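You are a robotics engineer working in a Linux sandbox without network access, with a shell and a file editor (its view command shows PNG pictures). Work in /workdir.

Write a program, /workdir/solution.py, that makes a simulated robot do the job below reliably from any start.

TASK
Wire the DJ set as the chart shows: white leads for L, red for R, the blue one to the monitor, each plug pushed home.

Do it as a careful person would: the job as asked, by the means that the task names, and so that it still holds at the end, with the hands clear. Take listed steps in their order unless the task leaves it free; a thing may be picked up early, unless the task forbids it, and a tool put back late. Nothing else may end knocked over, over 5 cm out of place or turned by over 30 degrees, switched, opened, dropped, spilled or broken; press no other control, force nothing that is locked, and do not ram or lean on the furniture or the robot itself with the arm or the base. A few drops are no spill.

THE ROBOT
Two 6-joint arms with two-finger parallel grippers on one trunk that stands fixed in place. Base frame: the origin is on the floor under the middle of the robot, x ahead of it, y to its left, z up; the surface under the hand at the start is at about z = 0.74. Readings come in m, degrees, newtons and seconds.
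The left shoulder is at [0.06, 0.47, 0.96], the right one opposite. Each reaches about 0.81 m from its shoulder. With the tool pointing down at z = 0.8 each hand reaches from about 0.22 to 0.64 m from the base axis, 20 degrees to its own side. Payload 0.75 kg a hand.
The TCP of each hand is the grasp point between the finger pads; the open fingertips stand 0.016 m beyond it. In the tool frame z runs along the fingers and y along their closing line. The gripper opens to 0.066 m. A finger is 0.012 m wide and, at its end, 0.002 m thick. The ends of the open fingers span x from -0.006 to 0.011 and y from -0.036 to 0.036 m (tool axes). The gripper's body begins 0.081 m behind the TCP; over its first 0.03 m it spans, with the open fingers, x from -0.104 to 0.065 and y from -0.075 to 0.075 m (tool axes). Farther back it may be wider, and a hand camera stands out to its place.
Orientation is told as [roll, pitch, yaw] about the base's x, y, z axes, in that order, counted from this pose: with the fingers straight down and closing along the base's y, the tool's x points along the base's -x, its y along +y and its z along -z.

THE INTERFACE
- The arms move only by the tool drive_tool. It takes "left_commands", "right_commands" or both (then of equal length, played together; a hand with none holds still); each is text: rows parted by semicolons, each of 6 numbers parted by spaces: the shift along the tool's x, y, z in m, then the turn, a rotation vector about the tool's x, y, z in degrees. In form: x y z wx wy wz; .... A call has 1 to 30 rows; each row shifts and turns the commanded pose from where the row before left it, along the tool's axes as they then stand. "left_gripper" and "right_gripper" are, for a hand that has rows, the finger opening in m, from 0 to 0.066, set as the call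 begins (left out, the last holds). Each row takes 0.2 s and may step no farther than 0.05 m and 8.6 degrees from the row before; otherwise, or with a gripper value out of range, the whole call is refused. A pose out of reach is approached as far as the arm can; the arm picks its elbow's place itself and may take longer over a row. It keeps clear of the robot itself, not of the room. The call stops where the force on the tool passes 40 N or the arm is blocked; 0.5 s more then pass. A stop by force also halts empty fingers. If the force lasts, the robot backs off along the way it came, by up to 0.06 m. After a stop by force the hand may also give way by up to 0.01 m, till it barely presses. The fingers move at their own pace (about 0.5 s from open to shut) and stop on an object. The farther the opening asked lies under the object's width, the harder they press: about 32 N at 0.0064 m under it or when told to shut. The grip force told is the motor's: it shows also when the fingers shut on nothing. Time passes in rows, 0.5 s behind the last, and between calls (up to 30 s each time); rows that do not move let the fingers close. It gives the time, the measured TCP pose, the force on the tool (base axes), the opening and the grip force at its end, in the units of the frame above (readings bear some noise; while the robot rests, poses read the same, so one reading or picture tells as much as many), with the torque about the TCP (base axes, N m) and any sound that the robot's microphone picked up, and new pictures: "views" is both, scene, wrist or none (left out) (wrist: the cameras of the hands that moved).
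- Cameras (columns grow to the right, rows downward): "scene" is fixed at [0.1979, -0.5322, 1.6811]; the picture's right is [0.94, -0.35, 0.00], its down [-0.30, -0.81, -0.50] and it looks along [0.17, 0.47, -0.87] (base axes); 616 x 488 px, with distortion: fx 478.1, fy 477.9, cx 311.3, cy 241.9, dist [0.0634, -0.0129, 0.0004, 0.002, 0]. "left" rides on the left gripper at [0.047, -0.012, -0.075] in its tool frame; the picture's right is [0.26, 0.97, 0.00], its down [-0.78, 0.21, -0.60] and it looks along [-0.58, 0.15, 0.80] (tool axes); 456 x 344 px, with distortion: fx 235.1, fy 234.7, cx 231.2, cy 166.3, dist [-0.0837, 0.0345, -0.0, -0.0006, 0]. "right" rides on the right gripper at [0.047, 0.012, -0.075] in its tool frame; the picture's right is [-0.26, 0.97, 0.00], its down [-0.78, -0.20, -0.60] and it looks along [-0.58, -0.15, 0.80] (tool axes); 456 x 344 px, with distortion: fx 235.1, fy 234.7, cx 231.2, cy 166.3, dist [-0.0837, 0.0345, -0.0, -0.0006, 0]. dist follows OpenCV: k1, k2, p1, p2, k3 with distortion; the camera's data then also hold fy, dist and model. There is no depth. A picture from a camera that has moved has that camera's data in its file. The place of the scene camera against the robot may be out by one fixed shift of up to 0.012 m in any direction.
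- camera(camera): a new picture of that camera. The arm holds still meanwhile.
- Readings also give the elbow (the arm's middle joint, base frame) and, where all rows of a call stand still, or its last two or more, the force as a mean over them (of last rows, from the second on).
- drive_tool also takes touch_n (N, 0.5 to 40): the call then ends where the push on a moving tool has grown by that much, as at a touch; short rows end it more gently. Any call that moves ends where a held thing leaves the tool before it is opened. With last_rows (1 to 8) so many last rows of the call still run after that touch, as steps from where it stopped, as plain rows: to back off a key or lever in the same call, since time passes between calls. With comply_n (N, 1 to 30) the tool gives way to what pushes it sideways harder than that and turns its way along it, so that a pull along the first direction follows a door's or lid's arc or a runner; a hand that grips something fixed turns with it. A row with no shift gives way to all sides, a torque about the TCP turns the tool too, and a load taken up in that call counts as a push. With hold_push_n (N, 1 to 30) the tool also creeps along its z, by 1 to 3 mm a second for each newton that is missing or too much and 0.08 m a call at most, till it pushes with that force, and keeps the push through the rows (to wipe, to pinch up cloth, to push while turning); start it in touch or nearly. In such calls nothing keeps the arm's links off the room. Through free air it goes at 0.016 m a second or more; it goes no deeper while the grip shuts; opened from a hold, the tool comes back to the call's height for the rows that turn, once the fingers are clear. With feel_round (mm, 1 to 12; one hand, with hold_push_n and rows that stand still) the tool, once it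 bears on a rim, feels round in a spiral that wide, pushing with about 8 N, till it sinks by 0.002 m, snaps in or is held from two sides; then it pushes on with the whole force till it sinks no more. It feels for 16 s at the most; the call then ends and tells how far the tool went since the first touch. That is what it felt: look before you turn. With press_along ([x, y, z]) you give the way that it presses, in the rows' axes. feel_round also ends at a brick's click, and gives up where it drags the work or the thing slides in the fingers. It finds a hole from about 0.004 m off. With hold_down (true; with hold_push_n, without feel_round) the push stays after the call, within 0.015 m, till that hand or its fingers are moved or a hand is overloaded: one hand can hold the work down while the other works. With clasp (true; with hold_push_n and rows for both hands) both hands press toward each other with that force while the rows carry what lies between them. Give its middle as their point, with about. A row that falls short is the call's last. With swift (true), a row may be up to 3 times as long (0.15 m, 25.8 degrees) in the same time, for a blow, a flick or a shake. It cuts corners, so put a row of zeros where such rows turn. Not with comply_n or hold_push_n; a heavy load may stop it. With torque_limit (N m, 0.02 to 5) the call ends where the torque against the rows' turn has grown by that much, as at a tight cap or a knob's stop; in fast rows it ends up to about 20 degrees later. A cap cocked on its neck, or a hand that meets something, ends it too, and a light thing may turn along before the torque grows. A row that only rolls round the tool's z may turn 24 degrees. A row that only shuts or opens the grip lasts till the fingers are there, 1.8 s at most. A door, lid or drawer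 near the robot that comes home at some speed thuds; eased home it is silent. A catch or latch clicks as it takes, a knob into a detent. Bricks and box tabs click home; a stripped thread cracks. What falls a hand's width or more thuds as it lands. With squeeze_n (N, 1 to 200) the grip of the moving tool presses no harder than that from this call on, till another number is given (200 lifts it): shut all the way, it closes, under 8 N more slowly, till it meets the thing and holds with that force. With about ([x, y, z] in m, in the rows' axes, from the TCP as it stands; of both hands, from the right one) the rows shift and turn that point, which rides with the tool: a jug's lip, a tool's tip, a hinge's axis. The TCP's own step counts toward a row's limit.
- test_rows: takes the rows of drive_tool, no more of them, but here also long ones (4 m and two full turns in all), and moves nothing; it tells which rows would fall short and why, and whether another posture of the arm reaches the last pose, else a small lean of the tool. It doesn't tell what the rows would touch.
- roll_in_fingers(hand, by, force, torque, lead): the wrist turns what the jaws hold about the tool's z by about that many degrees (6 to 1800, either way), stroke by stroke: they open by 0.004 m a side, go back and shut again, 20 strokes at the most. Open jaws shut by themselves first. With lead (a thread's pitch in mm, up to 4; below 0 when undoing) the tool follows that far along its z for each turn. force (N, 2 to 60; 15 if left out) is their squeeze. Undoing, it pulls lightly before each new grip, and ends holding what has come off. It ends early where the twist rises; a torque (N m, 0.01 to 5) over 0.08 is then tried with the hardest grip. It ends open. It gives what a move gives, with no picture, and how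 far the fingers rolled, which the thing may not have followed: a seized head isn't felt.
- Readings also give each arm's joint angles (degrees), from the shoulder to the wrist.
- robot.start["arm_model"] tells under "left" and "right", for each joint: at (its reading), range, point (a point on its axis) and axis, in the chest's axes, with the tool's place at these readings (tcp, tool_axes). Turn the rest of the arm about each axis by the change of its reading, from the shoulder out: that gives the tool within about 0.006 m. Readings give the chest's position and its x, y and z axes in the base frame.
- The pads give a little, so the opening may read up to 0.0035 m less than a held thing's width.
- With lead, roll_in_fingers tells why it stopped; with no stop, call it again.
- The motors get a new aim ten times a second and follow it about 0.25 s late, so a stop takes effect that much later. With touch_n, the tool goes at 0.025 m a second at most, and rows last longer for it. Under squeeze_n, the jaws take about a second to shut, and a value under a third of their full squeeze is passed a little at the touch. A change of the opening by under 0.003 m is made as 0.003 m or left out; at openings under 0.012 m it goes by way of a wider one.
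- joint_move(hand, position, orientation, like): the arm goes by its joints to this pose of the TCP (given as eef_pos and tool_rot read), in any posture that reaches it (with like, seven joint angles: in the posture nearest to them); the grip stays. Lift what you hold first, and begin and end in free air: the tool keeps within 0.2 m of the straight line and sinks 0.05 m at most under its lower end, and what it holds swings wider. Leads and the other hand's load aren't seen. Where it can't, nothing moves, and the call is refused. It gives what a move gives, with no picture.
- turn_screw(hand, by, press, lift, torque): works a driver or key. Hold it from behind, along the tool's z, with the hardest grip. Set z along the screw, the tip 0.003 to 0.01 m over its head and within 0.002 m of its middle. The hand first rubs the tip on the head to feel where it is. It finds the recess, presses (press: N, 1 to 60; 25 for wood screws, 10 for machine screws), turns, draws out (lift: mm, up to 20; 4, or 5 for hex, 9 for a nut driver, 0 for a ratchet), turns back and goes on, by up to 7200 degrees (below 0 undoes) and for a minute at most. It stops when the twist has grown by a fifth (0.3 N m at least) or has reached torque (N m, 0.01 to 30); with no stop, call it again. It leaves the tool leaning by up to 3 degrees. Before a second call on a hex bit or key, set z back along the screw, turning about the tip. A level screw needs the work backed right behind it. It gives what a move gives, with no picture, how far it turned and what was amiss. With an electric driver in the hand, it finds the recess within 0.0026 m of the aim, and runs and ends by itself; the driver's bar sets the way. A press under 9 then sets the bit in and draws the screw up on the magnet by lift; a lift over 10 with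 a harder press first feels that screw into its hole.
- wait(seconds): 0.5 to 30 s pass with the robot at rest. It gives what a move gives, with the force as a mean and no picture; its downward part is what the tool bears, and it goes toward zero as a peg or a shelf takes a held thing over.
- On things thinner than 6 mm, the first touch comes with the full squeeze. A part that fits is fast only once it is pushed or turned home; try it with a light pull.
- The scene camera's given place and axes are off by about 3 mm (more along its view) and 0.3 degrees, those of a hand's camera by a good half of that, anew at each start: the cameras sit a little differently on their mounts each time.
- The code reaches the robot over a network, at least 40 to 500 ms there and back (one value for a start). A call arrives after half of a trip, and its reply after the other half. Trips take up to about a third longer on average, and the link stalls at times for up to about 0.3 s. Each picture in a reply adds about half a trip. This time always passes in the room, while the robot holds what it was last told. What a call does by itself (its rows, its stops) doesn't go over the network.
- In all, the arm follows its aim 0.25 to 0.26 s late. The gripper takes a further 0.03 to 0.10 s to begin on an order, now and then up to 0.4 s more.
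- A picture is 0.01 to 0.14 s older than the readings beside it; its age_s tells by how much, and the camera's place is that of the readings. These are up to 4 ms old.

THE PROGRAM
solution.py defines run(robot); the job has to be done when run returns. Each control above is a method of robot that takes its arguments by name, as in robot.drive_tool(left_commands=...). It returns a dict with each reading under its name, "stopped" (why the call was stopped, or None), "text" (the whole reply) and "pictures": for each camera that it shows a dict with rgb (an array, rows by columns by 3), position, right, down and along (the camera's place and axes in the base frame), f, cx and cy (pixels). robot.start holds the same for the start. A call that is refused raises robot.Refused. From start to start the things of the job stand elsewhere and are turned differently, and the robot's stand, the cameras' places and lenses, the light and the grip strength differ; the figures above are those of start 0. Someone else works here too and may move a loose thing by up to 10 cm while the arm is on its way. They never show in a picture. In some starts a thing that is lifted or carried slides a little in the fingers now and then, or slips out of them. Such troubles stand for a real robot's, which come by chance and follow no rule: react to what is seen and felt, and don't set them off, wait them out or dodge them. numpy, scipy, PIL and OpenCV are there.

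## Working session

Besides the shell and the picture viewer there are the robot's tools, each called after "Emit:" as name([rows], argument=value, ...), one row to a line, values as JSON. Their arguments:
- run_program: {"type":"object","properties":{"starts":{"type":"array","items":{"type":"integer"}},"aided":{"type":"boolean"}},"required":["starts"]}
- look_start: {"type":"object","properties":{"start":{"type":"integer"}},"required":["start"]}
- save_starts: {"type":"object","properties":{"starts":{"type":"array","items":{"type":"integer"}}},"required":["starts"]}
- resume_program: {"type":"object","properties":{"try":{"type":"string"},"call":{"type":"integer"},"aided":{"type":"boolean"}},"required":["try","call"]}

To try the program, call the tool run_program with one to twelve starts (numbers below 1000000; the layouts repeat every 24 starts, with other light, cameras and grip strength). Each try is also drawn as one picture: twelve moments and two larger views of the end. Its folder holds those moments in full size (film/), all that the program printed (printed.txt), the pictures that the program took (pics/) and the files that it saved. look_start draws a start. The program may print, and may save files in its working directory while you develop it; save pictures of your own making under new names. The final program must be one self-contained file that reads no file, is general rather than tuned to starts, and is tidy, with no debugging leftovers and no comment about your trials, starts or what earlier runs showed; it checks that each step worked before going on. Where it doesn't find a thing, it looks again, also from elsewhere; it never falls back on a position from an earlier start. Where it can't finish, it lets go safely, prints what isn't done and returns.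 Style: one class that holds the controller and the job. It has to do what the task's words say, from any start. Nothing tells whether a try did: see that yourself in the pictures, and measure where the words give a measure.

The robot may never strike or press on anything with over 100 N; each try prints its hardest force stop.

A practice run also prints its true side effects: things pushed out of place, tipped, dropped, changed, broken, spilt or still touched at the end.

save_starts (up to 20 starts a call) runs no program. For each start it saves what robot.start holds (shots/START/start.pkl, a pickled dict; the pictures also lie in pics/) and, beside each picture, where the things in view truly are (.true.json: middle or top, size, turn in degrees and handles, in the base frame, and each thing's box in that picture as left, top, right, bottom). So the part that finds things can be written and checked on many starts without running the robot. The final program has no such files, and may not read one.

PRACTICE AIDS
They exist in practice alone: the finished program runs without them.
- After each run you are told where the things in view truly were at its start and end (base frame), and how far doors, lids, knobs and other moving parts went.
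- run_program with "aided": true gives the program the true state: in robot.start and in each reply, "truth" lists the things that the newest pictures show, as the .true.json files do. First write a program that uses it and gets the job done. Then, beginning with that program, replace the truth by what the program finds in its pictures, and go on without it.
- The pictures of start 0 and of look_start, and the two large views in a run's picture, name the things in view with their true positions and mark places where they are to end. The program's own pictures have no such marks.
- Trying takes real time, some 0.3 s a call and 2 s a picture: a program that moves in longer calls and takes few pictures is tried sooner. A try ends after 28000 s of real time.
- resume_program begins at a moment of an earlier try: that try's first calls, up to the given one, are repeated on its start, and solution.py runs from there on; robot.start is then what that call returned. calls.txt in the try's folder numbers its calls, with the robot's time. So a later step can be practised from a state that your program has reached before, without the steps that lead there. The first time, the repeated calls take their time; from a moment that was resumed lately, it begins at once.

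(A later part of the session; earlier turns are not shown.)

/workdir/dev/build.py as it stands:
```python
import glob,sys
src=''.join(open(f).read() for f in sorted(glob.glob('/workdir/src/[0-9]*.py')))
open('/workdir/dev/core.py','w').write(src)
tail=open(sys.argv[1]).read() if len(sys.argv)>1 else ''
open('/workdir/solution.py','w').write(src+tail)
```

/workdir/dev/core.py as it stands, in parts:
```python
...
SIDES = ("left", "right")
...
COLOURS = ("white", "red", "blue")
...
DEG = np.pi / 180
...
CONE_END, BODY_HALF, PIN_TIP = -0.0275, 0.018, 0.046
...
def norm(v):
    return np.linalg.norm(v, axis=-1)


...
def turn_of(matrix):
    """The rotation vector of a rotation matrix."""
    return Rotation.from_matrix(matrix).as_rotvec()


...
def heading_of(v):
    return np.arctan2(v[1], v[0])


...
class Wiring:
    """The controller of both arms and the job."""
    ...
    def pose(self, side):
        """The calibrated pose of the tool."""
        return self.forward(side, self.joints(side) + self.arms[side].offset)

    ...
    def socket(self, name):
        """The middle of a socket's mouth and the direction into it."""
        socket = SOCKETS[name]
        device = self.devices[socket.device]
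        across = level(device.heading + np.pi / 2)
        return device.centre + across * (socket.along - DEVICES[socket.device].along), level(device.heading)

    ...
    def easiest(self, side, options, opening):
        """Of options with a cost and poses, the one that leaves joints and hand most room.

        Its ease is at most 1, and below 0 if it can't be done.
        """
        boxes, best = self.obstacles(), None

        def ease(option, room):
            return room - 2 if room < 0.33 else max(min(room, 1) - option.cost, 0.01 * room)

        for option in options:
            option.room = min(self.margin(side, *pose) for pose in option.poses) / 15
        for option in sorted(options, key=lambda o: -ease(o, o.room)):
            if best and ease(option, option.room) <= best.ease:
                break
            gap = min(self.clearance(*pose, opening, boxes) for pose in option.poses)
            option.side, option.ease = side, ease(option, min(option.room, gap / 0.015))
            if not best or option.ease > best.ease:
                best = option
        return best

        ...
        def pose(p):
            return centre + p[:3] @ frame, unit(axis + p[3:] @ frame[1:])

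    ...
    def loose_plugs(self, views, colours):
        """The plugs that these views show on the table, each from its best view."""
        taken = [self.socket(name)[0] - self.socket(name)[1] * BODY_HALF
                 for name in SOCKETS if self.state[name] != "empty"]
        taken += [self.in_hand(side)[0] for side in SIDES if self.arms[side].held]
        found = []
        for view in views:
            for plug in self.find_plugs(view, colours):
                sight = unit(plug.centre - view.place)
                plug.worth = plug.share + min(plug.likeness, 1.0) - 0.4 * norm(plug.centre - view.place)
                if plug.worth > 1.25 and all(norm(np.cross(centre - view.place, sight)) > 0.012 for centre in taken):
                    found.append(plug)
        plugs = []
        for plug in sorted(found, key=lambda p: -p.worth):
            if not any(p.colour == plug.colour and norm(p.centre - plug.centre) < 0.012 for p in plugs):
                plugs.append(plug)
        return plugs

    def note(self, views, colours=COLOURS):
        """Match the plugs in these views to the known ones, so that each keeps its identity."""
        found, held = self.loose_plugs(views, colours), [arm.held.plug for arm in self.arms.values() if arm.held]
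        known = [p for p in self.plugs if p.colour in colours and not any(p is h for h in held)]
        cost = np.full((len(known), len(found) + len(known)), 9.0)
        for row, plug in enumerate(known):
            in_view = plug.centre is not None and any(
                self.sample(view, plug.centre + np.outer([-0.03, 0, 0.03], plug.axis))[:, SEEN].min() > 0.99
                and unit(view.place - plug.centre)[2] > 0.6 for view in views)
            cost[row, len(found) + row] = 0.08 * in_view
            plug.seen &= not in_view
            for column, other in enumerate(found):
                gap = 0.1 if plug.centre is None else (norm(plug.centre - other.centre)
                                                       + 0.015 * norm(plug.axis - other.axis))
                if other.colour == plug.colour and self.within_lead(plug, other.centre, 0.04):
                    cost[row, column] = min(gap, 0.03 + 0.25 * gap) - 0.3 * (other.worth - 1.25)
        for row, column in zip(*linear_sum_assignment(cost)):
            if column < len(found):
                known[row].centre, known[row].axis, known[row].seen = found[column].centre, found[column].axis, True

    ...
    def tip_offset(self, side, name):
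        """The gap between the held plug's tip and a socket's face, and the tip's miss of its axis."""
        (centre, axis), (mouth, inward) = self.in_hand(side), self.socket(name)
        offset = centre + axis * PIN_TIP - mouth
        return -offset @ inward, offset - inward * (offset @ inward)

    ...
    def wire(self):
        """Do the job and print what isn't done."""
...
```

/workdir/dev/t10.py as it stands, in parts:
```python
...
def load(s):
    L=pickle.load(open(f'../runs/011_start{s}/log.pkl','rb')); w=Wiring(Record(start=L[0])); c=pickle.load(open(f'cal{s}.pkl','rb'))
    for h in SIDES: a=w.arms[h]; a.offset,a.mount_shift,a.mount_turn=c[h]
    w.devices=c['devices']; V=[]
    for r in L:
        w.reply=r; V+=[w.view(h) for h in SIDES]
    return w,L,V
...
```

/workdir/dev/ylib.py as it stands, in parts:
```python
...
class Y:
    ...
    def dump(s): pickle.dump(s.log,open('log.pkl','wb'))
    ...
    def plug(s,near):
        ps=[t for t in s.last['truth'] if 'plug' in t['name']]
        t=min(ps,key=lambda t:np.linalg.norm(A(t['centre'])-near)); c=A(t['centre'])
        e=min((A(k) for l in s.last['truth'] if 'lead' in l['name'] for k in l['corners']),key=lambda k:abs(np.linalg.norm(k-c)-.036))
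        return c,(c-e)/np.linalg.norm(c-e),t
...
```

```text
   pick r0.23:r0.71/12/-20 r0.25:l0.79/12/15 w0.27:r0.93/12/-5 w0.30:l1.00/12/0 b0.30:r1.00/12/0 w0.32:l0.79/12/15 b0.32:l1.00/12/0 r0.38:l1.00/36/0 r0.41:r1.00/12/0 r0.41:r1.00/12/0 w0.44:l0.93/12/-5 w0.46:r0.86/12/10 w0.49:r0.48/12/20 r0.49:l0.72/18/-15
16 found 15 seen 14 t 16.5 worth [np.float64(1.81), np.float64(1.81), np.float64(1.77), np.float64(1.44)]
   choose DECK B OUT L right [ 0.49 -0.37  0.75] 0.75 18 15 0.3 s
   push l0.76/36/7 l0.96/36/7 l1.00/24/0 l1.00/24/0 l1.00/24/0 l0.96/36/-7 r0.96/30/7 r1.00/24/0 r1.00/24/0 r1.00/24/0 r1.00/24/0 r0.99/24/0 r0.91/24/-14 r0.91/24/-14
   pick r0.25:r0.71/12/-20 r0.25:l0.86/12/10 w0.30:l1.00/12/0 r0.30:r1.00/12/0 w0.32:r1.00/12/0 b0.32:l1.00/12/0 b0.33:r1.00/12/0 r0.36:l1.00/12/0 w0.37:r1.00/12/0 w0.39:l1.00/12/0 r0.42:l0.86/12/-10 r0.42:r1.00/12/0 w0.49:r0.86/12/10 w0.50:l0.79/12/-15
2 found 15 seen 14 t 17.4 worth [np.float64(1.82), np.float64(1.79), np.float64(1.78), np.float64(1.32)]
   choose DECK B OUT R right [ 0.48 -0.27  0.75] 0.74 18 15 0.2 s
   push l0.55/36/35 l0.96/24/7 l1.00/24/0 l1.00/24/0 l1.00/24/0 l0.96/30/-7 r1.00/36/0 r1.00/24/0 r1.00/24/0 r1.00/24/0 r0.98/24/0 r0.96/24/-7 r0.91/24/-14 r0.87/24/-21
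   pick r0.23:l0.71/12/20 r0.25:r0.79/12/-15 w0.26:r0.86/12/-10 w0.31:l1.00/12/0 b0.32:r1.00/12/0 r0.34:r1.00/12/0 w0.37:l1.00/12/0 w0.37:r1.00/12/0 b0.39:l1.00/12/0 r0.41:l1.00/12/0 w0.43:r1.00/12/0 r0.44:l0.93/12/-5 r0.48:r0.86/12/10 w0.49:l0.75/12/-15
902 263
[(48, 30), (49, 30), (41, 30), (40, 30), (43, 30), (51, 30)]
[(30, 30), (35, 30), (32, 30)]
[(30, 30), (30, 30), (28, 30), (14, 30)]
[(49, 30), (53, 30), (52, 30), (52, 30)]
3 found 16 seen 14 t 23.9 worth [np.float64(1.75), np.float64(1.74), np.float64(1.74), np.float64(1.46), np.float64(1.3)]
   choose DECK A OUT L left [0.47 0.21 0.75] 0.77 24 -15 0.4 s
   push l0.54/36/-35 l0.96/24/7 l0.96/24/7 l1.00/24/0 l1.00/24/0 l1.00/24/0 l1.00/24/0 l0.96/30/-7 r0.96/30/7 r1.00/24/0 r1.00/24/0 r1.00/24/0 r0.96/24/-7 r0.96/24/-7
   pick r0.22:l0.71/12/20 r0.23:r0.71/12/-20 b0.30:l1.00/12/0 b0.30:r1.00/12/0 r0.35:l1.00/30/0 w0.35:r1.00/12/0 r0.38:l1.00/12/0 w0.39:l1.00/12/0 w0.40:l1.00/12/0 w0.41:r1.00/12/0 w0.46:r0.59/12/15 w0.47:l0.86/12/-10 r0.50:r0.44/12/20 r0.50:l0.36/12/-20
8 found 14 seen 14 t 19.7 worth [np.float64(1.81), np.float64(1.78), np.float64(1.66)]
   choose DECK B OUT L right [ 0.47 -0.38  0.75] 0.77 24 15 0.3 s
   push l0.57/36/35 l1.00/24/0 l1.00/24/0 l1.00/24/0 l1.00/24/0 l0.96/30/-7 r0.96/30/7 r1.00/24/0 r1.00/24/0 r1.00/24/0 r1.00/24/0 r0.96/24/-7 r0.94/24/-7 r0.91/24/-14
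   pick r0.24:r0.75/12/-15 r0.24:l0.79/12/15 w0.28:r1.00/12/0 b0.28:l0.86/12/10 w0.31:l1.00/12/0 b0.35:r1.00/12/0 r0.35:l1.00/12/0 r0.38:r1.00/12/0 w0.40:l1.00/12/0 w0.40:r1.00/12/0 r0.45:l0.93/12/-5 w0.47:r0.86/12/10 w0.47:l0.87/12/-5 r0.52:r-2.51/12/20
6 found 16 seen 14 t 18.4 worth [np.float64(1.79), np.float64(1.78), np.float64(1.77), np.float64(1.36), np.float64(1.29)]
   choose DECK B OUT R right [ 0.48 -0.07  0.75] 0.84 24 10 0.4 s
   push l0.55/36/35 l0.93/24/7 l0.96/24/7 l1.00/24/0 l1.00/24/0 l1.00/24/0 l1.00/24/0 l0.96/24/-7 r0.99/36/0 r1.00/24/0 r1.00/24/0 r1.00/24/0 r0.91/24/-14 r0.91/24/-14
   pick r0.20:r-1.88/12/-20 r0.21:l0.28/12/20 w0.27:l0.86/12/10 w0.28:r1.00/12/0 b0.30:l1.00/12/0 b0.33:r1.00/12/0 r0.35:l1.00/12/0 r0.41:r0.86/12/10 r0.42:l1.00/12/0 w0.46:r0.86/12/10 w0.47:l0.86/12/-10 w0.48:l0.15/30/-15 r0.48:r0.86/12/10 w0.49:r0.33/12/20
18 found 16 seen 14 t 22.1 worth [np.float64(1.75), np.float64(1.75), np.float64(1.75), np.float64(1.39), np.float64(1.26)]
   choose DECK A OUT L left [0.53 0.41 0.75] 0.75 24 -15 0.2 s
   push l0.60/36/35 l0.96/24/7 l0.96/24/7 l1.00/24/0 l1.00/24/0 l1.00/24/0 l1.00/24/0 l0.97/36/0 l0.86/30/-21 r0.79/36/21 r1.00/24/0 r1.00/24/0 r1.00/24/0 r0.97/24/0
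   pick r0.28:l1.00/12/0 r0.28:r1.00/12/0 w0.32:l1.00/12/0 w0.33:r1.00/12/0 b0.36:l1.00/12/0 w0.38:l0.93/12/5 b0.41:r1.00/12/0 r0.45:l1.00/12/0 r0.45:r0.79/12/15 r0.47:r0.93/12/5 r0.49:l1.00/12/0 w0.52:r0.86/12/10 w0.53:l0.86/12/-10 w0.55:r0.50/12/20
19 found 15 seen 14 t 17.9 worth [np.float64(1.78), np.float64(1.78), np.float64(1.75), np.float64(1.32)]
   choose DECK B OUT L right [ 0.46 -0.21  0.75] 0.76 24 15 0.4 s
   push l0.53/36/35 l0.95/24/7 l0.96/24/7 l1.00/24/0 l1.00/24/0 l1.00/24/0 l1.00/24/0 l1.00/36/0 r0.96/30/7 r1.00/24/0 r1.00/24/0 r1.00/24/0 r0.96/24/-7 r0.91/24/-14
   pick r0.22:l0.71/12/20 w0.26:l0.86/12/10 r0.29:r1.00/12/0 b0.31:r1.00/12/0 b0.32:l1.00/12/0 w0.33:l0.71/12/20 r0.35:l1.00/12/0 r0.36:r1.00/12/0 r0.39:l1.00/12/0 w0.41:r1.00/12/0 w0.45:r1.00/18/0 w0.46:r0.87/12/5 w0.46:l0.86/12/-10 r0.50:r0.50/12/20
```

```bash
cd /workdir; python3 - <<'E'
s=open('src/40_track.py').read()
s=s.replace("cost[row, len(found) + row] = 0.08 * in_view","cost[row, len(found) + row] = 0.1 if in_view else 0.02")
s=s.replace("""                    cost[row, column] = min(gap, 0.03 + 0.25 * gap) - 0.3 * (other.worth - 1.25)
""","""                    sure = np.clip((other.worth - 1.4) / 0.25, 0, 1)
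                    cost[row, column] = min(gap, 0.03 + 0.25 * gap) * (4 - 3 * sure) - 0.2 * sure
""").replace("plug.worth > 1.25","plug.worth > 1.15")
open('src/40_track.py','w').write(s)
s=open('src/15_space.py').read()
s=s.replace("gap / 0.015","gap / 0.011")
open('src/15_space.py','w').write(s)
E
cat > dev/tail_trace.py <<'E'


# ======== development tracer (not part of the program) ========
import copy, inspect as _inspect, pickle, time, traceback, os
_LOG = open('log.txt', 'w', buffering=1); _REC = open('rec.pkl', 'wb'); _W = [None]; _N = [0]
np.set_printoptions(suppress=True, linewidth=250, precision=1)
def _say(*a): print(*a, file=_LOG)
def _mm(v): return np.round(np.asarray(v, float) * 1000, 1)
def _light(w):
    return copy.deepcopy(dict(arms=w.arms, devices=w.devices, state=w.state, plugs=w.plugs))
def _pack(r):
    r = dict(r); r['pictures'] = {k: {**p, 'rgb': cv2.imencode('.png', p['rgb'], [cv2.IMWRITE_PNG_COMPRESSION, 1])[1]} for k, p in r.get('pictures', {}).items()}
    return r
class _Proxy:
    def __init__(s, robot):
        s._r = robot; s.start = robot.start; s.Refused = robot.Refused
        pickle.dump((0, 'start', None, _pack(robot.start), None), _REC)
    def __getattr__(s, name):
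        def call(**kw):
            st = [f.function for f in _inspect.stack(0)[1:] if f.function in vars(Wiring) and f.function not in ('send', 'wire', 'connect')][::-1]
            r = getattr(s._r, name)(**kw); _N[0] += 1
            hs = [h for h in SIDES if h + '_commands' in kw] or [kw.get('hand', kw.get('camera', 'left'))]
            _say(f"#{_N[0]} t{r.get('clock')} {'>'.join(st)}", *[f"{h[0]}{_mm(r[h+'_eef_pos'])} F{np.round(r[h+'_wrist_force']).astype(int)} o{r[h+'_opening']*1000:.1f}" for h in hs if h + '_eef_pos' in r],
                 'PIC' * bool(r.get('pictures')), 'HEARD ' + str(r['heard']) if r.get('heard') else '', 'STOP ' + r['stopped'][:170] if r.get('stopped') else '',
                 *[l for l in r['text'].split('\n') if ':' not in l[:45] or 'short' in l and 'stopped' not in l])
            pickle.dump((_N[0], '>'.join(st), kw, _pack(r), _light(_W[0])), _REC); _REC.flush()
            return r
        return call
def _wrap(name, after):
    f = getattr(Wiring, name)
    def g(self, *a, **k):
        out = f(self, *a, **k)
        try: after(self, out, *a, **k)
        except Exception: _say('trace error', name, traceback.format_exc(limit=1))
        return out
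    setattr(Wiring, name, g)
def _moved(w, out, goals, *a, **k):
    for h, poses in goals.items():
        p, R = w.pose(h); e = p - poses[-1][0]; r = turn_of(R @ poses[-1][1].T) / DEG
        if norm(e) > .002 or norm(r) > 1 or os.environ.get('ALLERR'): _say('     err', h[0], _mm(e), r, 'sag', w.arms[h].sag / DEG, 'play', w.arms[h].play / DEG)
_wrap('move', _moved)
_wrap('calibrate', lambda w, o, v: _say('  CAL', o, *[w.arms[h].offset / DEG for h in SIDES], *[_mm(w.arms[h].mount_shift) for h in SIDES], _mm(w.devices['mixer'].centre) if w.devices else ''))
_wrap('note', lambda w, o, v, c=COLOURS: _say('  NOTE', ' '.join((f"{p.colour[0]}{p.centre[0]*1000:.0f},{p.centre[1]*1000:.0f},{heading_of(p.axis)/DEG:.0f}" if p.centre is not None else p.colour[0]) + '?' * (not p.seen) + '*' * bool(p.socket) for p in w.plugs if p.colour in c)))
_wrap('choose', lambda w, p: _say('== CHOOSE', *([p.name, p.side, p.plug.colour, _mm(p.plug.centre), 'ease %.2f tilt %.0f roll %.0f' % (p.ease, p.tilt / DEG, p.roll / DEG)] if p else [None])))
_wrap('free_spot', lambda w, o, *a: _say('  spot', _mm(o[:2]), o[2]))
def _held(w, o, v):
    h = w.arms[v.side].held; _say('  held', o, _mm(h.centre), 'tilt %.1f yaw %.1f' % (np.arctan2(h.axis[2], -h.axis[0]) / DEG, h.axis[1] / DEG), 'tip', _mm(h.centre + h.axis * PIN_TIP), 'share %.2f' % _W[1])
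_wrap('measure_held', _held)
_W.append(0); _W.append(0)
def _fp(w, o, *a, **k): _W[1] = o.share
_wrap('fit_plug', _fp)
def _fr(w, o, *a, **k): _W[2] = o.share
_wrap('fit_ring', _fr)
_wrap('refine', lambda w, o, n, v, *a: _say('  ring', n, o, _mm(w.socket(n)[0]), '%.1f' % (heading_of(w.socket(n)[1]) / DEG), 'share %.2f' % _W[2], len(v)))
def _tip(w, o, side, name, *a):
    if w.arms[side].held:
        g, m = w.tip_offset(side, name); _say('  tip gap', _mm(g), 'miss', _mm(m), *(['force', a[1]] if len(a) > 1 else ['->', o]))
for _n in ('line_up', 'enter', 'push'): _wrap(_n, _tip)
_wrap('inspect', lambda w, o, n, v: _say('== RESULT', n, w.state[n], 'gap', None if o is None else _mm(o)))
_wrap('other_end', lambda w, o, *a: _say('  partner', None if o.centre is None else _mm(o.centre)))
def _lg(w, o): _say('  let go')
_wrap('let_go', _lg)
_print = print
def print(*a, **k):
    if not k: _print('!!', *a, file=_LOG)
    _print(*a, **k)
def run(robot):
    w = _W[0] = Wiring(_Proxy(robot))
    try: w.wire()
    except Exception:
        _say(traceback.format_exc()); raise
E
cat > dev/rec.py <<'E'
from dbg import *
def recs(run,want=None):
    f=open(f'/workdir/runs/{run}/rec.pkl','rb'); out={}
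    while True:
        try: n,st,kw,r,state=pickle.load(f)
        except Exception: break
        if n==0 or want is None or want(n,st,r): out[n]=Record(n=n,st=st,kw=kw,r=r,state=state)
    return out
def unpack(r): return {**r,'pictures':{k:{**p,'rgb':cv2.imdecode(p['rgb'],-1)} for k,p in r.get('pictures',{}).items()}}
def at(R,n):
    import copy
    w=Wiring(Record(start=unpack(R[0].r))); w.reply=unpack(R[n].r); vars(w).update(copy.deepcopy(R[n].state))
    if 'left_eef_pos' not in w.reply: w.reply={**R[max(k for k in R if k<n and 'left_eef_pos' in R[k].r)].r,**w.reply}
    return w
def rgb(w,h): return w.reply['pictures'][h]['rgb']
E
cd dev; python3 build.py tail_trace.py; python3 -c "import ast;ast.parse(open('/workdir/solution.py').read())"; wc -l core.py
```

```text
1295 core.py
```

Emit:
run_program(starts=[0], aided=true)

```text
start 0: the program ran to its end; ended at 1732 s after 611 calls; force stops 0; side effects: set white0 lead a on the floor; set white0 lead b on the floor; set red3 lead a on the floor; set red3 lead b on the floor; set red6 lead b is still touched; picture: runs/012_start0/film.png
truly, at the start (base frame, m): white lead middle [0.482, -0.047, 0.743]; white plug middle [0.465, 0.237, 0.747], turned 8.0 degrees; white plug middle [0.499, -0.33, 0.747], turned 8.0 degrees; red lead middle [0.387, 0.043, 0.743]; red plug middle [0.376, 0.326, 0.747], turned 33.0 degrees; red plug middle [0.389, -0.238, 0.747], turned 7.0 degrees; white lead middle [0.395, -0.094, 0.744]; white plug middle [0.355, 0.187, 0.747], turned 12.0 degrees; white plug middle [0.421, -0.378, 0.747], turned -176.0 degrees; red lead middle [0.335, 0.096, 0.743]; red plug middle [0.328, 0.38, 0.747], turned 176.0 degrees; red plug middle [0.342, -0.188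, 0.747], turned 177.0 degrees; blue lead middle [0.307, -0.113, 0.743]; blue plug middle [0.311, 0.172, 0.747], turned 0.0 degrees; blue plug middle [0.31, -0.396, 0.747], turned 178.0 degrees; white lead middle [0.282, 0.008, 0.743]
truly, at the end (base frame, m): red lead middle [0.284, 0.407, 0.749]; red plug middle [0.355, 0.355, 0.747], turned 82.0 degrees; red plug middle [0.417, 0.373, 0.748], turned 118.0 degrees; white lead middle [0.511, -0.493, 0.742]; white plug middle [0.516, -0.21, 0.747], turned 1.0 degrees; blue lead middle [0.292, -0.164, 0.743]; blue plug middle [0.3, 0.119, 0.747], turned 5.0 degrees; blue plug middle [0.284, -0.446, 0.747], turned 173.0 degrees; white plug middle [0.113, -0.193, 0.054], turned 76.0 degrees; red lead middle [0.17, -0.252, 0.483]; red plug middle [0.18, -0.252, 0.769], turned -128.0 degrees; monitor speaker middle [0.607, 0.369, 0.825], turned -90.0 degrees; small amplifier middle [0.615, -0.425, 0.782], turned -90.0 degrees
Setback: the socket DECK A OUT L is not seen
Setback: the other end of a white lead was not made out
Setback: the other end of a white lead was not made out
Setback: the other end of a red lead was not made out
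Setback: the other end of a red lead was not made out
Setback: the socket DECK A OUT R is not seen
Setback: the other end of a white lead was not made out
Setback: the other end of a red lead was not made out
Setback: the socket DECK A OUT L is not seen
Setback: the fingers did not shut on a red plug alone
Setback: the other end of a white lead was not made out
Setback: the other end of a red lead was not made out
Setback: the other end of a white lead was not made out
Setback: the other end of a red lead was not made out
Setback: the other end of a red lead was not made out
Setback: the other end of a red lead was not made out
Setback: the socket DECK B OUT L is not seen
Setback: the socket DECK B OUT L is not seen
Setback: the other end of a red lead was not made out
Setback: the socket DECK B OUT R is not seen
Setback: the socket DECK B OUT R is not seen
Setback: the fingers did not shut on a white plug alone
Setback: the other end of a white lead was not made out
Setback: a white plug is not where it was
Setback: the fingers did not shut on a red plug alone
Setback: the other end of a red lead was not made out
Setback: the other end of a red lead was not made out
Setback: the fingers did not shut on a white plug alone
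Setback: the fingers did not shut on a red plug alone
Setback: the other end of a red lead was not made out
Setback: the fingers did not shut on a white plug alone
Setback: the other end of a white lead was not made out
Not done: MONITOR IN, DECK A OUT L, DECK A OUT R, CH 1 L, CH 1 R, BOOTH, MAIN L, MAIN R, CH 2 L, CH 2 R, DECK B OUT L, DECK B OUT R, AMP IN L, AMP IN R
```

```bash
cd /workdir/runs/012_start0; head -95 log.txt | cut -c1-260
```

```text
#1 t1.0 prepare>anchor l[ 335.9  111.3 1016.9] F[0 0 2] o65.9   
#2 t2.1 prepare>anchor r[ 364.4 -205.  1021.4] F[0 1 2] o65.9   
#3 t5.5 prepare>tour>move l[328.4 121.1 913.4] F[ 3 -6 -1] o65.9 r[ 329.6 -330.7  917.6] F[4 4 0] o65.9 PIC   left joints allow a turn about the tool's z of: [240.0, -100.0] right joints allow a turn about the tool's z of: [50.0, -290.0]
     err l [-1.6  1.1 -6.6] [0.7 0.5 0. ] sag [-0.  -0.7 -0.3 -0.   0.1 -0.1] play [0.2 1.1 0.5 0.3 0.3 0.2]
     err r [-0.4 -0.7 -2.4] [-0.1  0.3 -0.1] sag [ 0.1 -0.5 -0.3 -0.1  0.1  0. ] play [0.1 1.1 0.5 0.3 0.3 0.2]
#4 t10.3 prepare>tour>move l[360.6 171.2 895.8] F[-4  5  0] o65.9 r[ 328.7 -439.   950.2] F[5 2 1] o65.9 PIC   left joints allow a turn about the tool's z of: [280.0, -70.0] right joints allow a turn about the tool's z of: [160.0, -180.0]
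     err l [ 0.6  1.2 -4.2] [ 0.4  0.2 -0. ] sag [ 0.  -1.  -0.4  0.   0.1 -0. ] play [0.1 1.  0.5 0.3 0.4 0.2]
#5 t16.1 prepare>tour>move l[350.2 249.  921.8] F[ 5 -4 -1] o65.9 r[ 330.6 -279.5  917.3] F[-3 -2  0] o65.9 PIC   left joints allow a turn about the tool's z of: [130.0, -220.0] right joints allow a turn about the tool's z of: [120.0, -220.0]
     err l [ 0.2 -1.   1.8] [-0.4 -0.1  0.1] sag [ 0.  -0.9 -0.4 -0.1  0.2 -0. ] play [0.1 1.  0.5 0.2 0.4 0.2]
     err r [ 0.6  0.5 -2.7] [-0.7  0.5  0.2] sag [-0.1 -0.6 -0.3  0.1  0.  -0.1] play [0.2 0.8 0.3 0.3 0.3 0.3]
#6 t20.4 prepare>tour>move l[330.5 279.1 921.8] F[ 4 -4  0] o65.9 r[ 350.4 -250.3  917.4] F[-4 -1  0] o65.9 PIC   left joints allow a turn about the tool's z of: [220.0, -120.0] right joints allow a turn about the tool's z of: [220.0, -130.0]
     err l [ 0.5 -0.9  1.8] [-0.2 -0.4 -0.2] sag [-0.  -0.7 -0.4 -0.   0.2 -0. ] play [0.1 0.9 0.5 0.2 0.3 0.2]
     err r [ 0.4 -0.3 -2.6] [0.1 0.2 0.2] sag [-0.  -0.8 -0.3 -0.1  0.   0.2] play [0.1 0.8 0.4 0.2 0.3 0.2]
#7 t26.2 prepare>tour>move l[329.7 440.4 953.1] F[ 0  0 -2] o65.9 r[ 360.3 -170.9  898.1] F[-4 -6 -1] o65.9 PIC   left joints allow a turn about the tool's z of: [180.0, -160.0] right joints allow a turn about the tool's z of: [70.0, -280.0]
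     err l [-0.3  0.4  3.1] [ 0.1 -0.3  0. ] sag [-0.  -0.5 -0.3  0.   0.  -0.1] play [0.1 0.8 0.5 0.2 0.3 0.2]
     err r [ 0.3 -0.9 -1.9] [-0.3 -0.2 -0.4] sag [-0.  -0.9 -0.4  0.   0.  -0.1] play [0.1 0.7 0.4 0.2 0.3 0.1]
#8 t31.1 prepare>tour>move l[328.6 331.2 917.9] F[-3  4 -1] o65.9 r[ 329.4 -119.5  916.1] F[ 3  4 -1] o65.9 PIC   left joints allow a turn about the tool's z of: [290.0, -50.0] right joints allow a turn about the tool's z of: [100.0, -240.0]
     err l [-1.4  1.2 -2.1] [ 0.3  0.6 -0.2] sag [-0.  -0.6 -0.3 -0.  -0.   0.1] play [0.1 0.8 0.5 0.2 0.2 0.3]
     err r [-0.6  0.5 -3.9] [-0.3  0.3  0.1] sag [-0.1 -1.2 -0.4 -0.   0.1 -0.1] play [0.1 0.8 0.4 0.2 0.3 0.1]
#9 t35.7 prepare>tour>move l[ 229.8  420.1 1000.6] F[ 4 -2  2] o65.9 r[ 230.1 -100.2 1000.6] F[-4 -3 -2] o65.9 PIC   left joints allow a turn about the tool's z of: [180.0, -160.0] right joints allow a turn about the tool's z of: [110.0, -230.0]
#10 t38.1 prepare>tour>move l[230.7 260.3 999.9] F[-3  3 -2] o65.9 r[ 230.3 -259.2 1001.3] F[4 4 2] o65.9 PIC   left joints allow a turn about the tool's z of: [210.0, -130.0] right joints allow a turn about the tool's z of: [130.0, -210.0]
#11 t40.5 prepare>tour>move l[228.2 100.1 998.4] F[-3  6 -2] o65.9 r[ 229.  -419.3 1002.5] F[4 1 1] o65.9 PIC   left joints allow a turn about the tool's z of: [230.0, -110.0] right joints allow a turn about the tool's z of: [160.0, -180.0]
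     err l [-1.8  0.1 -1.6] [ 0.5  0.  -0.1] sag [-0.  -0.7 -0.4  0.  -0.2 -0.1] play [0.1 0.7 0.5 0.3 0.2 0.2]
     err r [-1.   0.7  2.5] [ 0.3 -0.7 -0.2] sag [-0.2 -0.7 -0.3  0.   0.1 -0.3] play [0.2 0.6 0.4 0.2 0.2 0.2]
  CAL True [ 0.3  0.   0.1 -0.6 -1.   1.7] [ 1.   0.2 -0.1 -3.2 -0.1  0.6] [-0.1  0.6  0.6] [-1.4  0.5  0.6] [526.4 -30.3 783.7]
  ring DECK A OUT L True [526.5 237.3 783.7] 0.6 share 1.00 4
  ring DECK B OUT L True [ 526.6 -253.5  783.9] 0.3 share 1.00 3
  ring AMP IN L True [ 526.8 -403.8  783.9] 0.5 share 1.00 4
  ring MONITOR IN True [519.9 368.6 782.8] -0.8 share 0.88 2
  NOTE b311,-388,-89 w291,282,89 r330,370,91 w272,-267,-92 r389,-230,-88 b311,162,86 w422,-370,-88 r225,-303,-92 w500,-322,-89 r242,246,88 w467,227,95 r342,-179,-89 w359,177,104 r378,316,93
== CHOOSE DECK A OUT L left white [467.1 226.6 746.4] ease 0.81 tilt 18 roll -10
#12 t63.7 pick>travel>move l[452.9 224.8 822.6] F[-5  3  0] o40.0 PIC   left joints allow a turn about the tool's z of: [320.0, -30.0]
     err l [ 0.9  0.4 -2.9] [-0.1  0.1 -0.1] sag [ 0.1 -0.8 -0.4 -0.   0.  -0. ] play [0.1 0.6 0.5 0.3 0.1 0.2]
  NOTE w291,282,89 w272,-267,-92 w422,-370,-88 w500,-322,-89 w467,225,93 w359,177,104
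  spot [-3. 26.] False
#13 t65.7 pick>move l[457.1 227.1 784. ] F[-1  0  2] o25.9 PIC   left joints allow a turn about the tool's z of: [320.0, -30.0]
     err l [-1.7  1.2 -1.1] [ 0.5  0.3 -0. ] sag [ 0.  -0.9 -0.4  0.  -0.2 -0. ] play [0.1 0.6 0.5 0.3 0.2 0.2]
#14 t68.2 pick>feel l[465.  223.1 760.7] F[-8  6  4] o26.3    left joints allow a turn about the tool's z of: [320.0, -20.0]
#15 t69.8 pick>grip l[465.9 223.1 760.4] F[-4  3  4] o12.6    left joints allow a turn about the tool's z of: [320.0, -20.0]
#16 t71.7 pick>move l[453.8 223.1 805.2] F[ 6 -4 -3] o12.6 PIC   left joints allow a turn about the tool's z of: [320.0, -30.0]
     err l [-2.4  0.7 -9.4] [0.7 0.9 0.1] sag [-0.  -1.2 -0.3 -0.  -0.2 -0.1] play [0.1 0.7 0.6 0.2 0.2 0.3]
  held True [ 1.5 -0.5  9.5] tilt 19.0 yaw -0.5 tip [-42.   -1.   24.4] share 0.83
#17 t75.3 other_end>travel>move l[391.9 500.6 819.1] F[ 6 -1 -2] o12.6    left joints allow a turn about the tool's z of: [270.0, -70.0]
#18 t78.2 other_end>tour>move r[ 227.6  -98.8 1002.4] F[-3 -6 -1] o65.9 PIC   right joints allow a turn about the tool's z of: [110.0, -230.0]
     err r [ 0.6 -1.4 -1.7] [-0.3  0.  -0. ] sag [-0.2 -0.8 -0.4  0.1  0.1 -0.2] play [0.2 0.6 0.4 0.2 0.2 0.2]
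#19 t80.5 other_end>tour>move r[ 227.4 -254.7 1002.8] F[4 4 1] o65.9 PIC   right joints allow a turn about the tool's z of: [130.0, -210.0]
  NOTE w291,282,89 w272,-268,-92 w422,-370,-88 w455,-29,-78 w467,223,93 w359,177,104
  partner [454.5 -29.2 747.1]
#20 t83.3 plug_in>line_up>travel>move r[ 226.5 -412.  1002.9] F[5 1 1] o65.9    right joints allow a turn about the tool's z of: [160.0, -180.0]
     err r [-1.4  0.1  1.6] [-0.1 -0.4  0. ] sag [-0.2 -0.6 -0.4  0.2  0.1 -0.3] play [0.2 0.5 0.4 0.2 0.2 0.2]
#21 t86.4 plug_in>line_up>travel>move l[413.7 239.5 830.5] F[-4  3  2] o12.6 PIC   left joints allow a turn about the tool's z of: [230.0, -120.0]
     err l [ 0.6 -0.6  2.4] [-0.4 -0.   0.4] sag [ 0.1 -1.  -0.4 -0.2 -0.   0.1] play [0.1 0.7 0.5 0.1 0.1 0.2]
  held True [ 0.9 -1.2 10. ] tilt 17.5 yaw -1.9 tip [-43.   -2.8  23.8] share 0.72
#22 t88.0 plug_in>line_up>travel>move l[383.6 269.6 827.3] F[ 5 -5 -2] o12.6 PIC   left joints allow a turn about the tool's z of: [230.0, -110.0]
  held True [ 1.  -1.2 10.4] tilt 18.3 yaw -2.1 tip [-42.7  -2.9  24.9] share 0.71
#23 t89.8 plug_in>line_up>travel>move l[363.2 240.2 868.5] F[-1  1 -4] o12.6 PIC   left joints allow a turn about the tool's z of: [230.0, -110.0]
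  held True [ 0.9 -1.2 10.8] tilt 18.6 yaw -2.2 tip [-42.7  -3.   25.5] share 0.23
!! Setback: the socket DECK A OUT L is not seen
#24 t93.1 let_go>lay_down>travel>move l[405.8 206.2 776.5] F[0 0 3] o12.6    left joints allow a turn about the tool's z of: [240.0, -110.0]
     err l [-1.6  1.3 -0.7] [ 0.3  0.1 -0.4] sag [ 0.  -1.  -0.5  0.1 -0.1 -0.2] play [0.1 0.8 0.5 0.1 0.2 0.1]
#25 t95.0 let_go>lay_down>feel l[409.2 203.4 760.1] F[-4  4  3] o12.6    left joints allow a turn about the tool's z of: [240.0, -100.0]
#26 t96.8 let_go>lay_down>release>grip l[409.2 203.2 760.1] F[-2  0  0] o25.5    left joints allow a turn about the tool's z of: [240.0, -100.0]
#27 t98.9 let_go>lay_down>release>move l[398.9 203.2 808.5] F[ 4 -3 -4] o25.5    left joints allow a turn about the tool's z of: [240.0, -110.0]
  let go
#28 t102.0 survey>tour>move l[ 226.6  419.  1004.6] F[ 5 -1  1] o25.5 r[ 227.   -96.5 1003.2] F[-2 -4  0] o65.9 PIC   left joints allow a turn about the tool's z of: [180.0, -160.0] right joints allow a turn about the tool's z of: [110.0, -230.0]
     err l [-0.6 -0.4  2.8] [-0.2 -1.2 -0.1] sag [-0.1 -0.9 -0.4  0.1 -0.1 -0.2] play [0.2 0.8 0.5 0.1 0.2 0.1]
#29 t104.4 survey>tour>move l[ 228.9  261.2 1003.6] F[-3  4 -2] o25.5 r[ 227.5 -255.3 1000.8] F[5 3 1] o65.9 PIC   left joints allow a turn about the tool's z of: [210.0, -130.0] right joints allow a turn about the tool's z of: [130.0, -210.0]
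     err r [ 1.3 -0.4 -2.3] [-0.1  0.4  0.3] sag [-0.1 -0.9 -0.3  0.1  0.1 -0.1] play [0.2 0.6 0.4 0.2 0.2 0.1]
#30 t106.8 survey>tour>move l[229.9 102.  999.9] F[-3  6 -2] o25.5 r[ 227.5 -411.6 1001.6] F[3 1 2] o65.9 PIC   left joints allow a turn about the tool's z of: [230.0, -120.0] right joints allow a turn about the tool's z of: [160.0, -180.0]
     err l [ 1.  -0.2 -2.2] [0.3 0.3 0.1] sag [-0.1 -1.1 -0.2  0.2 -0.2 -0.1] play [0.2 0.7 0.5 0.1 0.2 0.1]
  NOTE b311,-388,-89 w290,283,87 r330,370,91 w273,-267,-92 r390,-229,-89 b311,162,86? w423,-370,-88 r225,-303,-92 w474,-52,-71 r242,246,88 w410,200,0 r343,-179,-89 w359,177,104 r379,316,91
== CHOOSE DECK B OUT L right white [ 422.6 -369.9  746.7] ease 0.95 tilt 18 roll 0
#31 t111.8 pick>travel>move l[ 225.2  418.7 1003.5] F[ 4 -2  1] o25.5    left joints allow a turn about the tool's z of: [180.0, -160.0]
     err l [-2.  -0.7  1.7] [-0.2 -0.6 -0. ] sag [-0.2 -0.8 -0.3  0.1 -0.2 -0.2] play [0.2 0.6 0.4 0.2 0.2 0.2]
#32 t116.3 pick>travel>move r[ 417.  -366.   823.8] F[-4 -2  1] o40.0 PIC   right joints allow a turn about the tool's z of: [50.0, -300.0]
     err r [-1.4 -1.4  0.7] [ 0.4  0.3 -0.3] sag [-0.1 -0.6 -0.5 -0.1  0.2  0.1] play [0.3 0.6 0.4 0.3 0.2 0.2]
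  NOTE w290,283,87 w273,-267,-92 w421,-369,94 w474,-52,-71 w410,200,0 w359,177,104
  spot [-3. 20.] True
#33 t123.7 pick>move r[ 425.4 -370.   791.7] F[2 0 1] o20.0    right joints allow a turn about the tool's z of: [250.0, -90.0]
#34 t125.5 pick>move r[ 425.9 -371.3  787.4] F[2 0 2] o20.0 PIC   right joints allow a turn about the tool's z of: [280.0, -60.0]
#35 t128.0 pick>feel r[ 425.1 -372.3  761.2] F[-3  0  2] o20.0    right joints allow a turn about the tool's z of: [290.0, -60.0]
#36 t129.6 pick>grip r[ 426.4 -372.5  760.9] F[-1  0  4] o12.6    right joints allow a turn about the tool's z of: [290.0, -60.0]
#37 t132.3 pick>move r[ 427.5 -420.7  810.7] F[-1  0 -4] o12.6 PIC   right joints allow a turn about the tool's z of: [290.0, -60.0]
     err r [-1.9  0.4 -5.5] [-0.1  0.9  0.1] sag [ 0.  -0.9 -0.2  0.1 -0.1 -0.2] play [0.3 0.7 0.5 0.3 0.3 0.2]
  held True [ 1.8  0.7 10.7] tilt 20.4 yaw 0.1 tip [-41.3   0.8  26.7] share 0.50
#38 t139.6 other_end>travel>move r[ 391.6 -553.6  818.3] F[ 6  0 -3] o12.6    right joints allow a turn about the tool's z of: [80.0, -260.0]
#39 t140.9 other_end>travel>move r[ 390.7 -558.5  818.4] F[ 5  0 -2] o12.6    right joints allow a turn about the tool's z of: [80.0, -270.0]
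#40 t142.9 other_end>tour>move l[ 228.2  261.4 1002.3] F[-3  3 -1] o25.5 PIC   left joints allow a turn about the tool's z of: [210.0, -130.0]
#41 t145.2 other_end>tour>move l[ 228.9  102.2 1000.4] F[-4  6 -3] o25.5 PIC   left joints allow a turn about the tool's z of: [230.0, -120.0]
  NOTE w290,283,87 w273,-267,-92 w421,-370,94 w474,-52,-71 w410,200,0 w359,177,104
#42 t148.6 other_end>travel>move l[ 228.   420.6 1002.8] F[ 5 -1  2] o25.5    left joints allow a turn about the tool's z of: [180.0, -160.0]
#43 t150.9 other_end>travel>move r[ 391.7 -553.7  957.9] F[ 0  0 -4] o12.6    right joints allow a turn about the tool's z of: [90.0, -250.0]
#44 t152.7 other_end>tour>move l[327.8 339.4 981.2] F[-5  2  0] o25.5 PIC   left joints allow a turn about the tool's z of: [190.0, -150.0]
#45 t154.8 other_end>tour>move l[327.3 181.5 982.3] F[-6  4 -2] o25.5 PIC   left joints allow a turn about the tool's z of: [210.0, -130.0]
#46 t157.0 other_end>tour>move l[301.2  43.7 980.1] F[-6 10 -2] o25.5 PIC   left joints allow a turn about the tool's z of: [210.0, -130.0]
```

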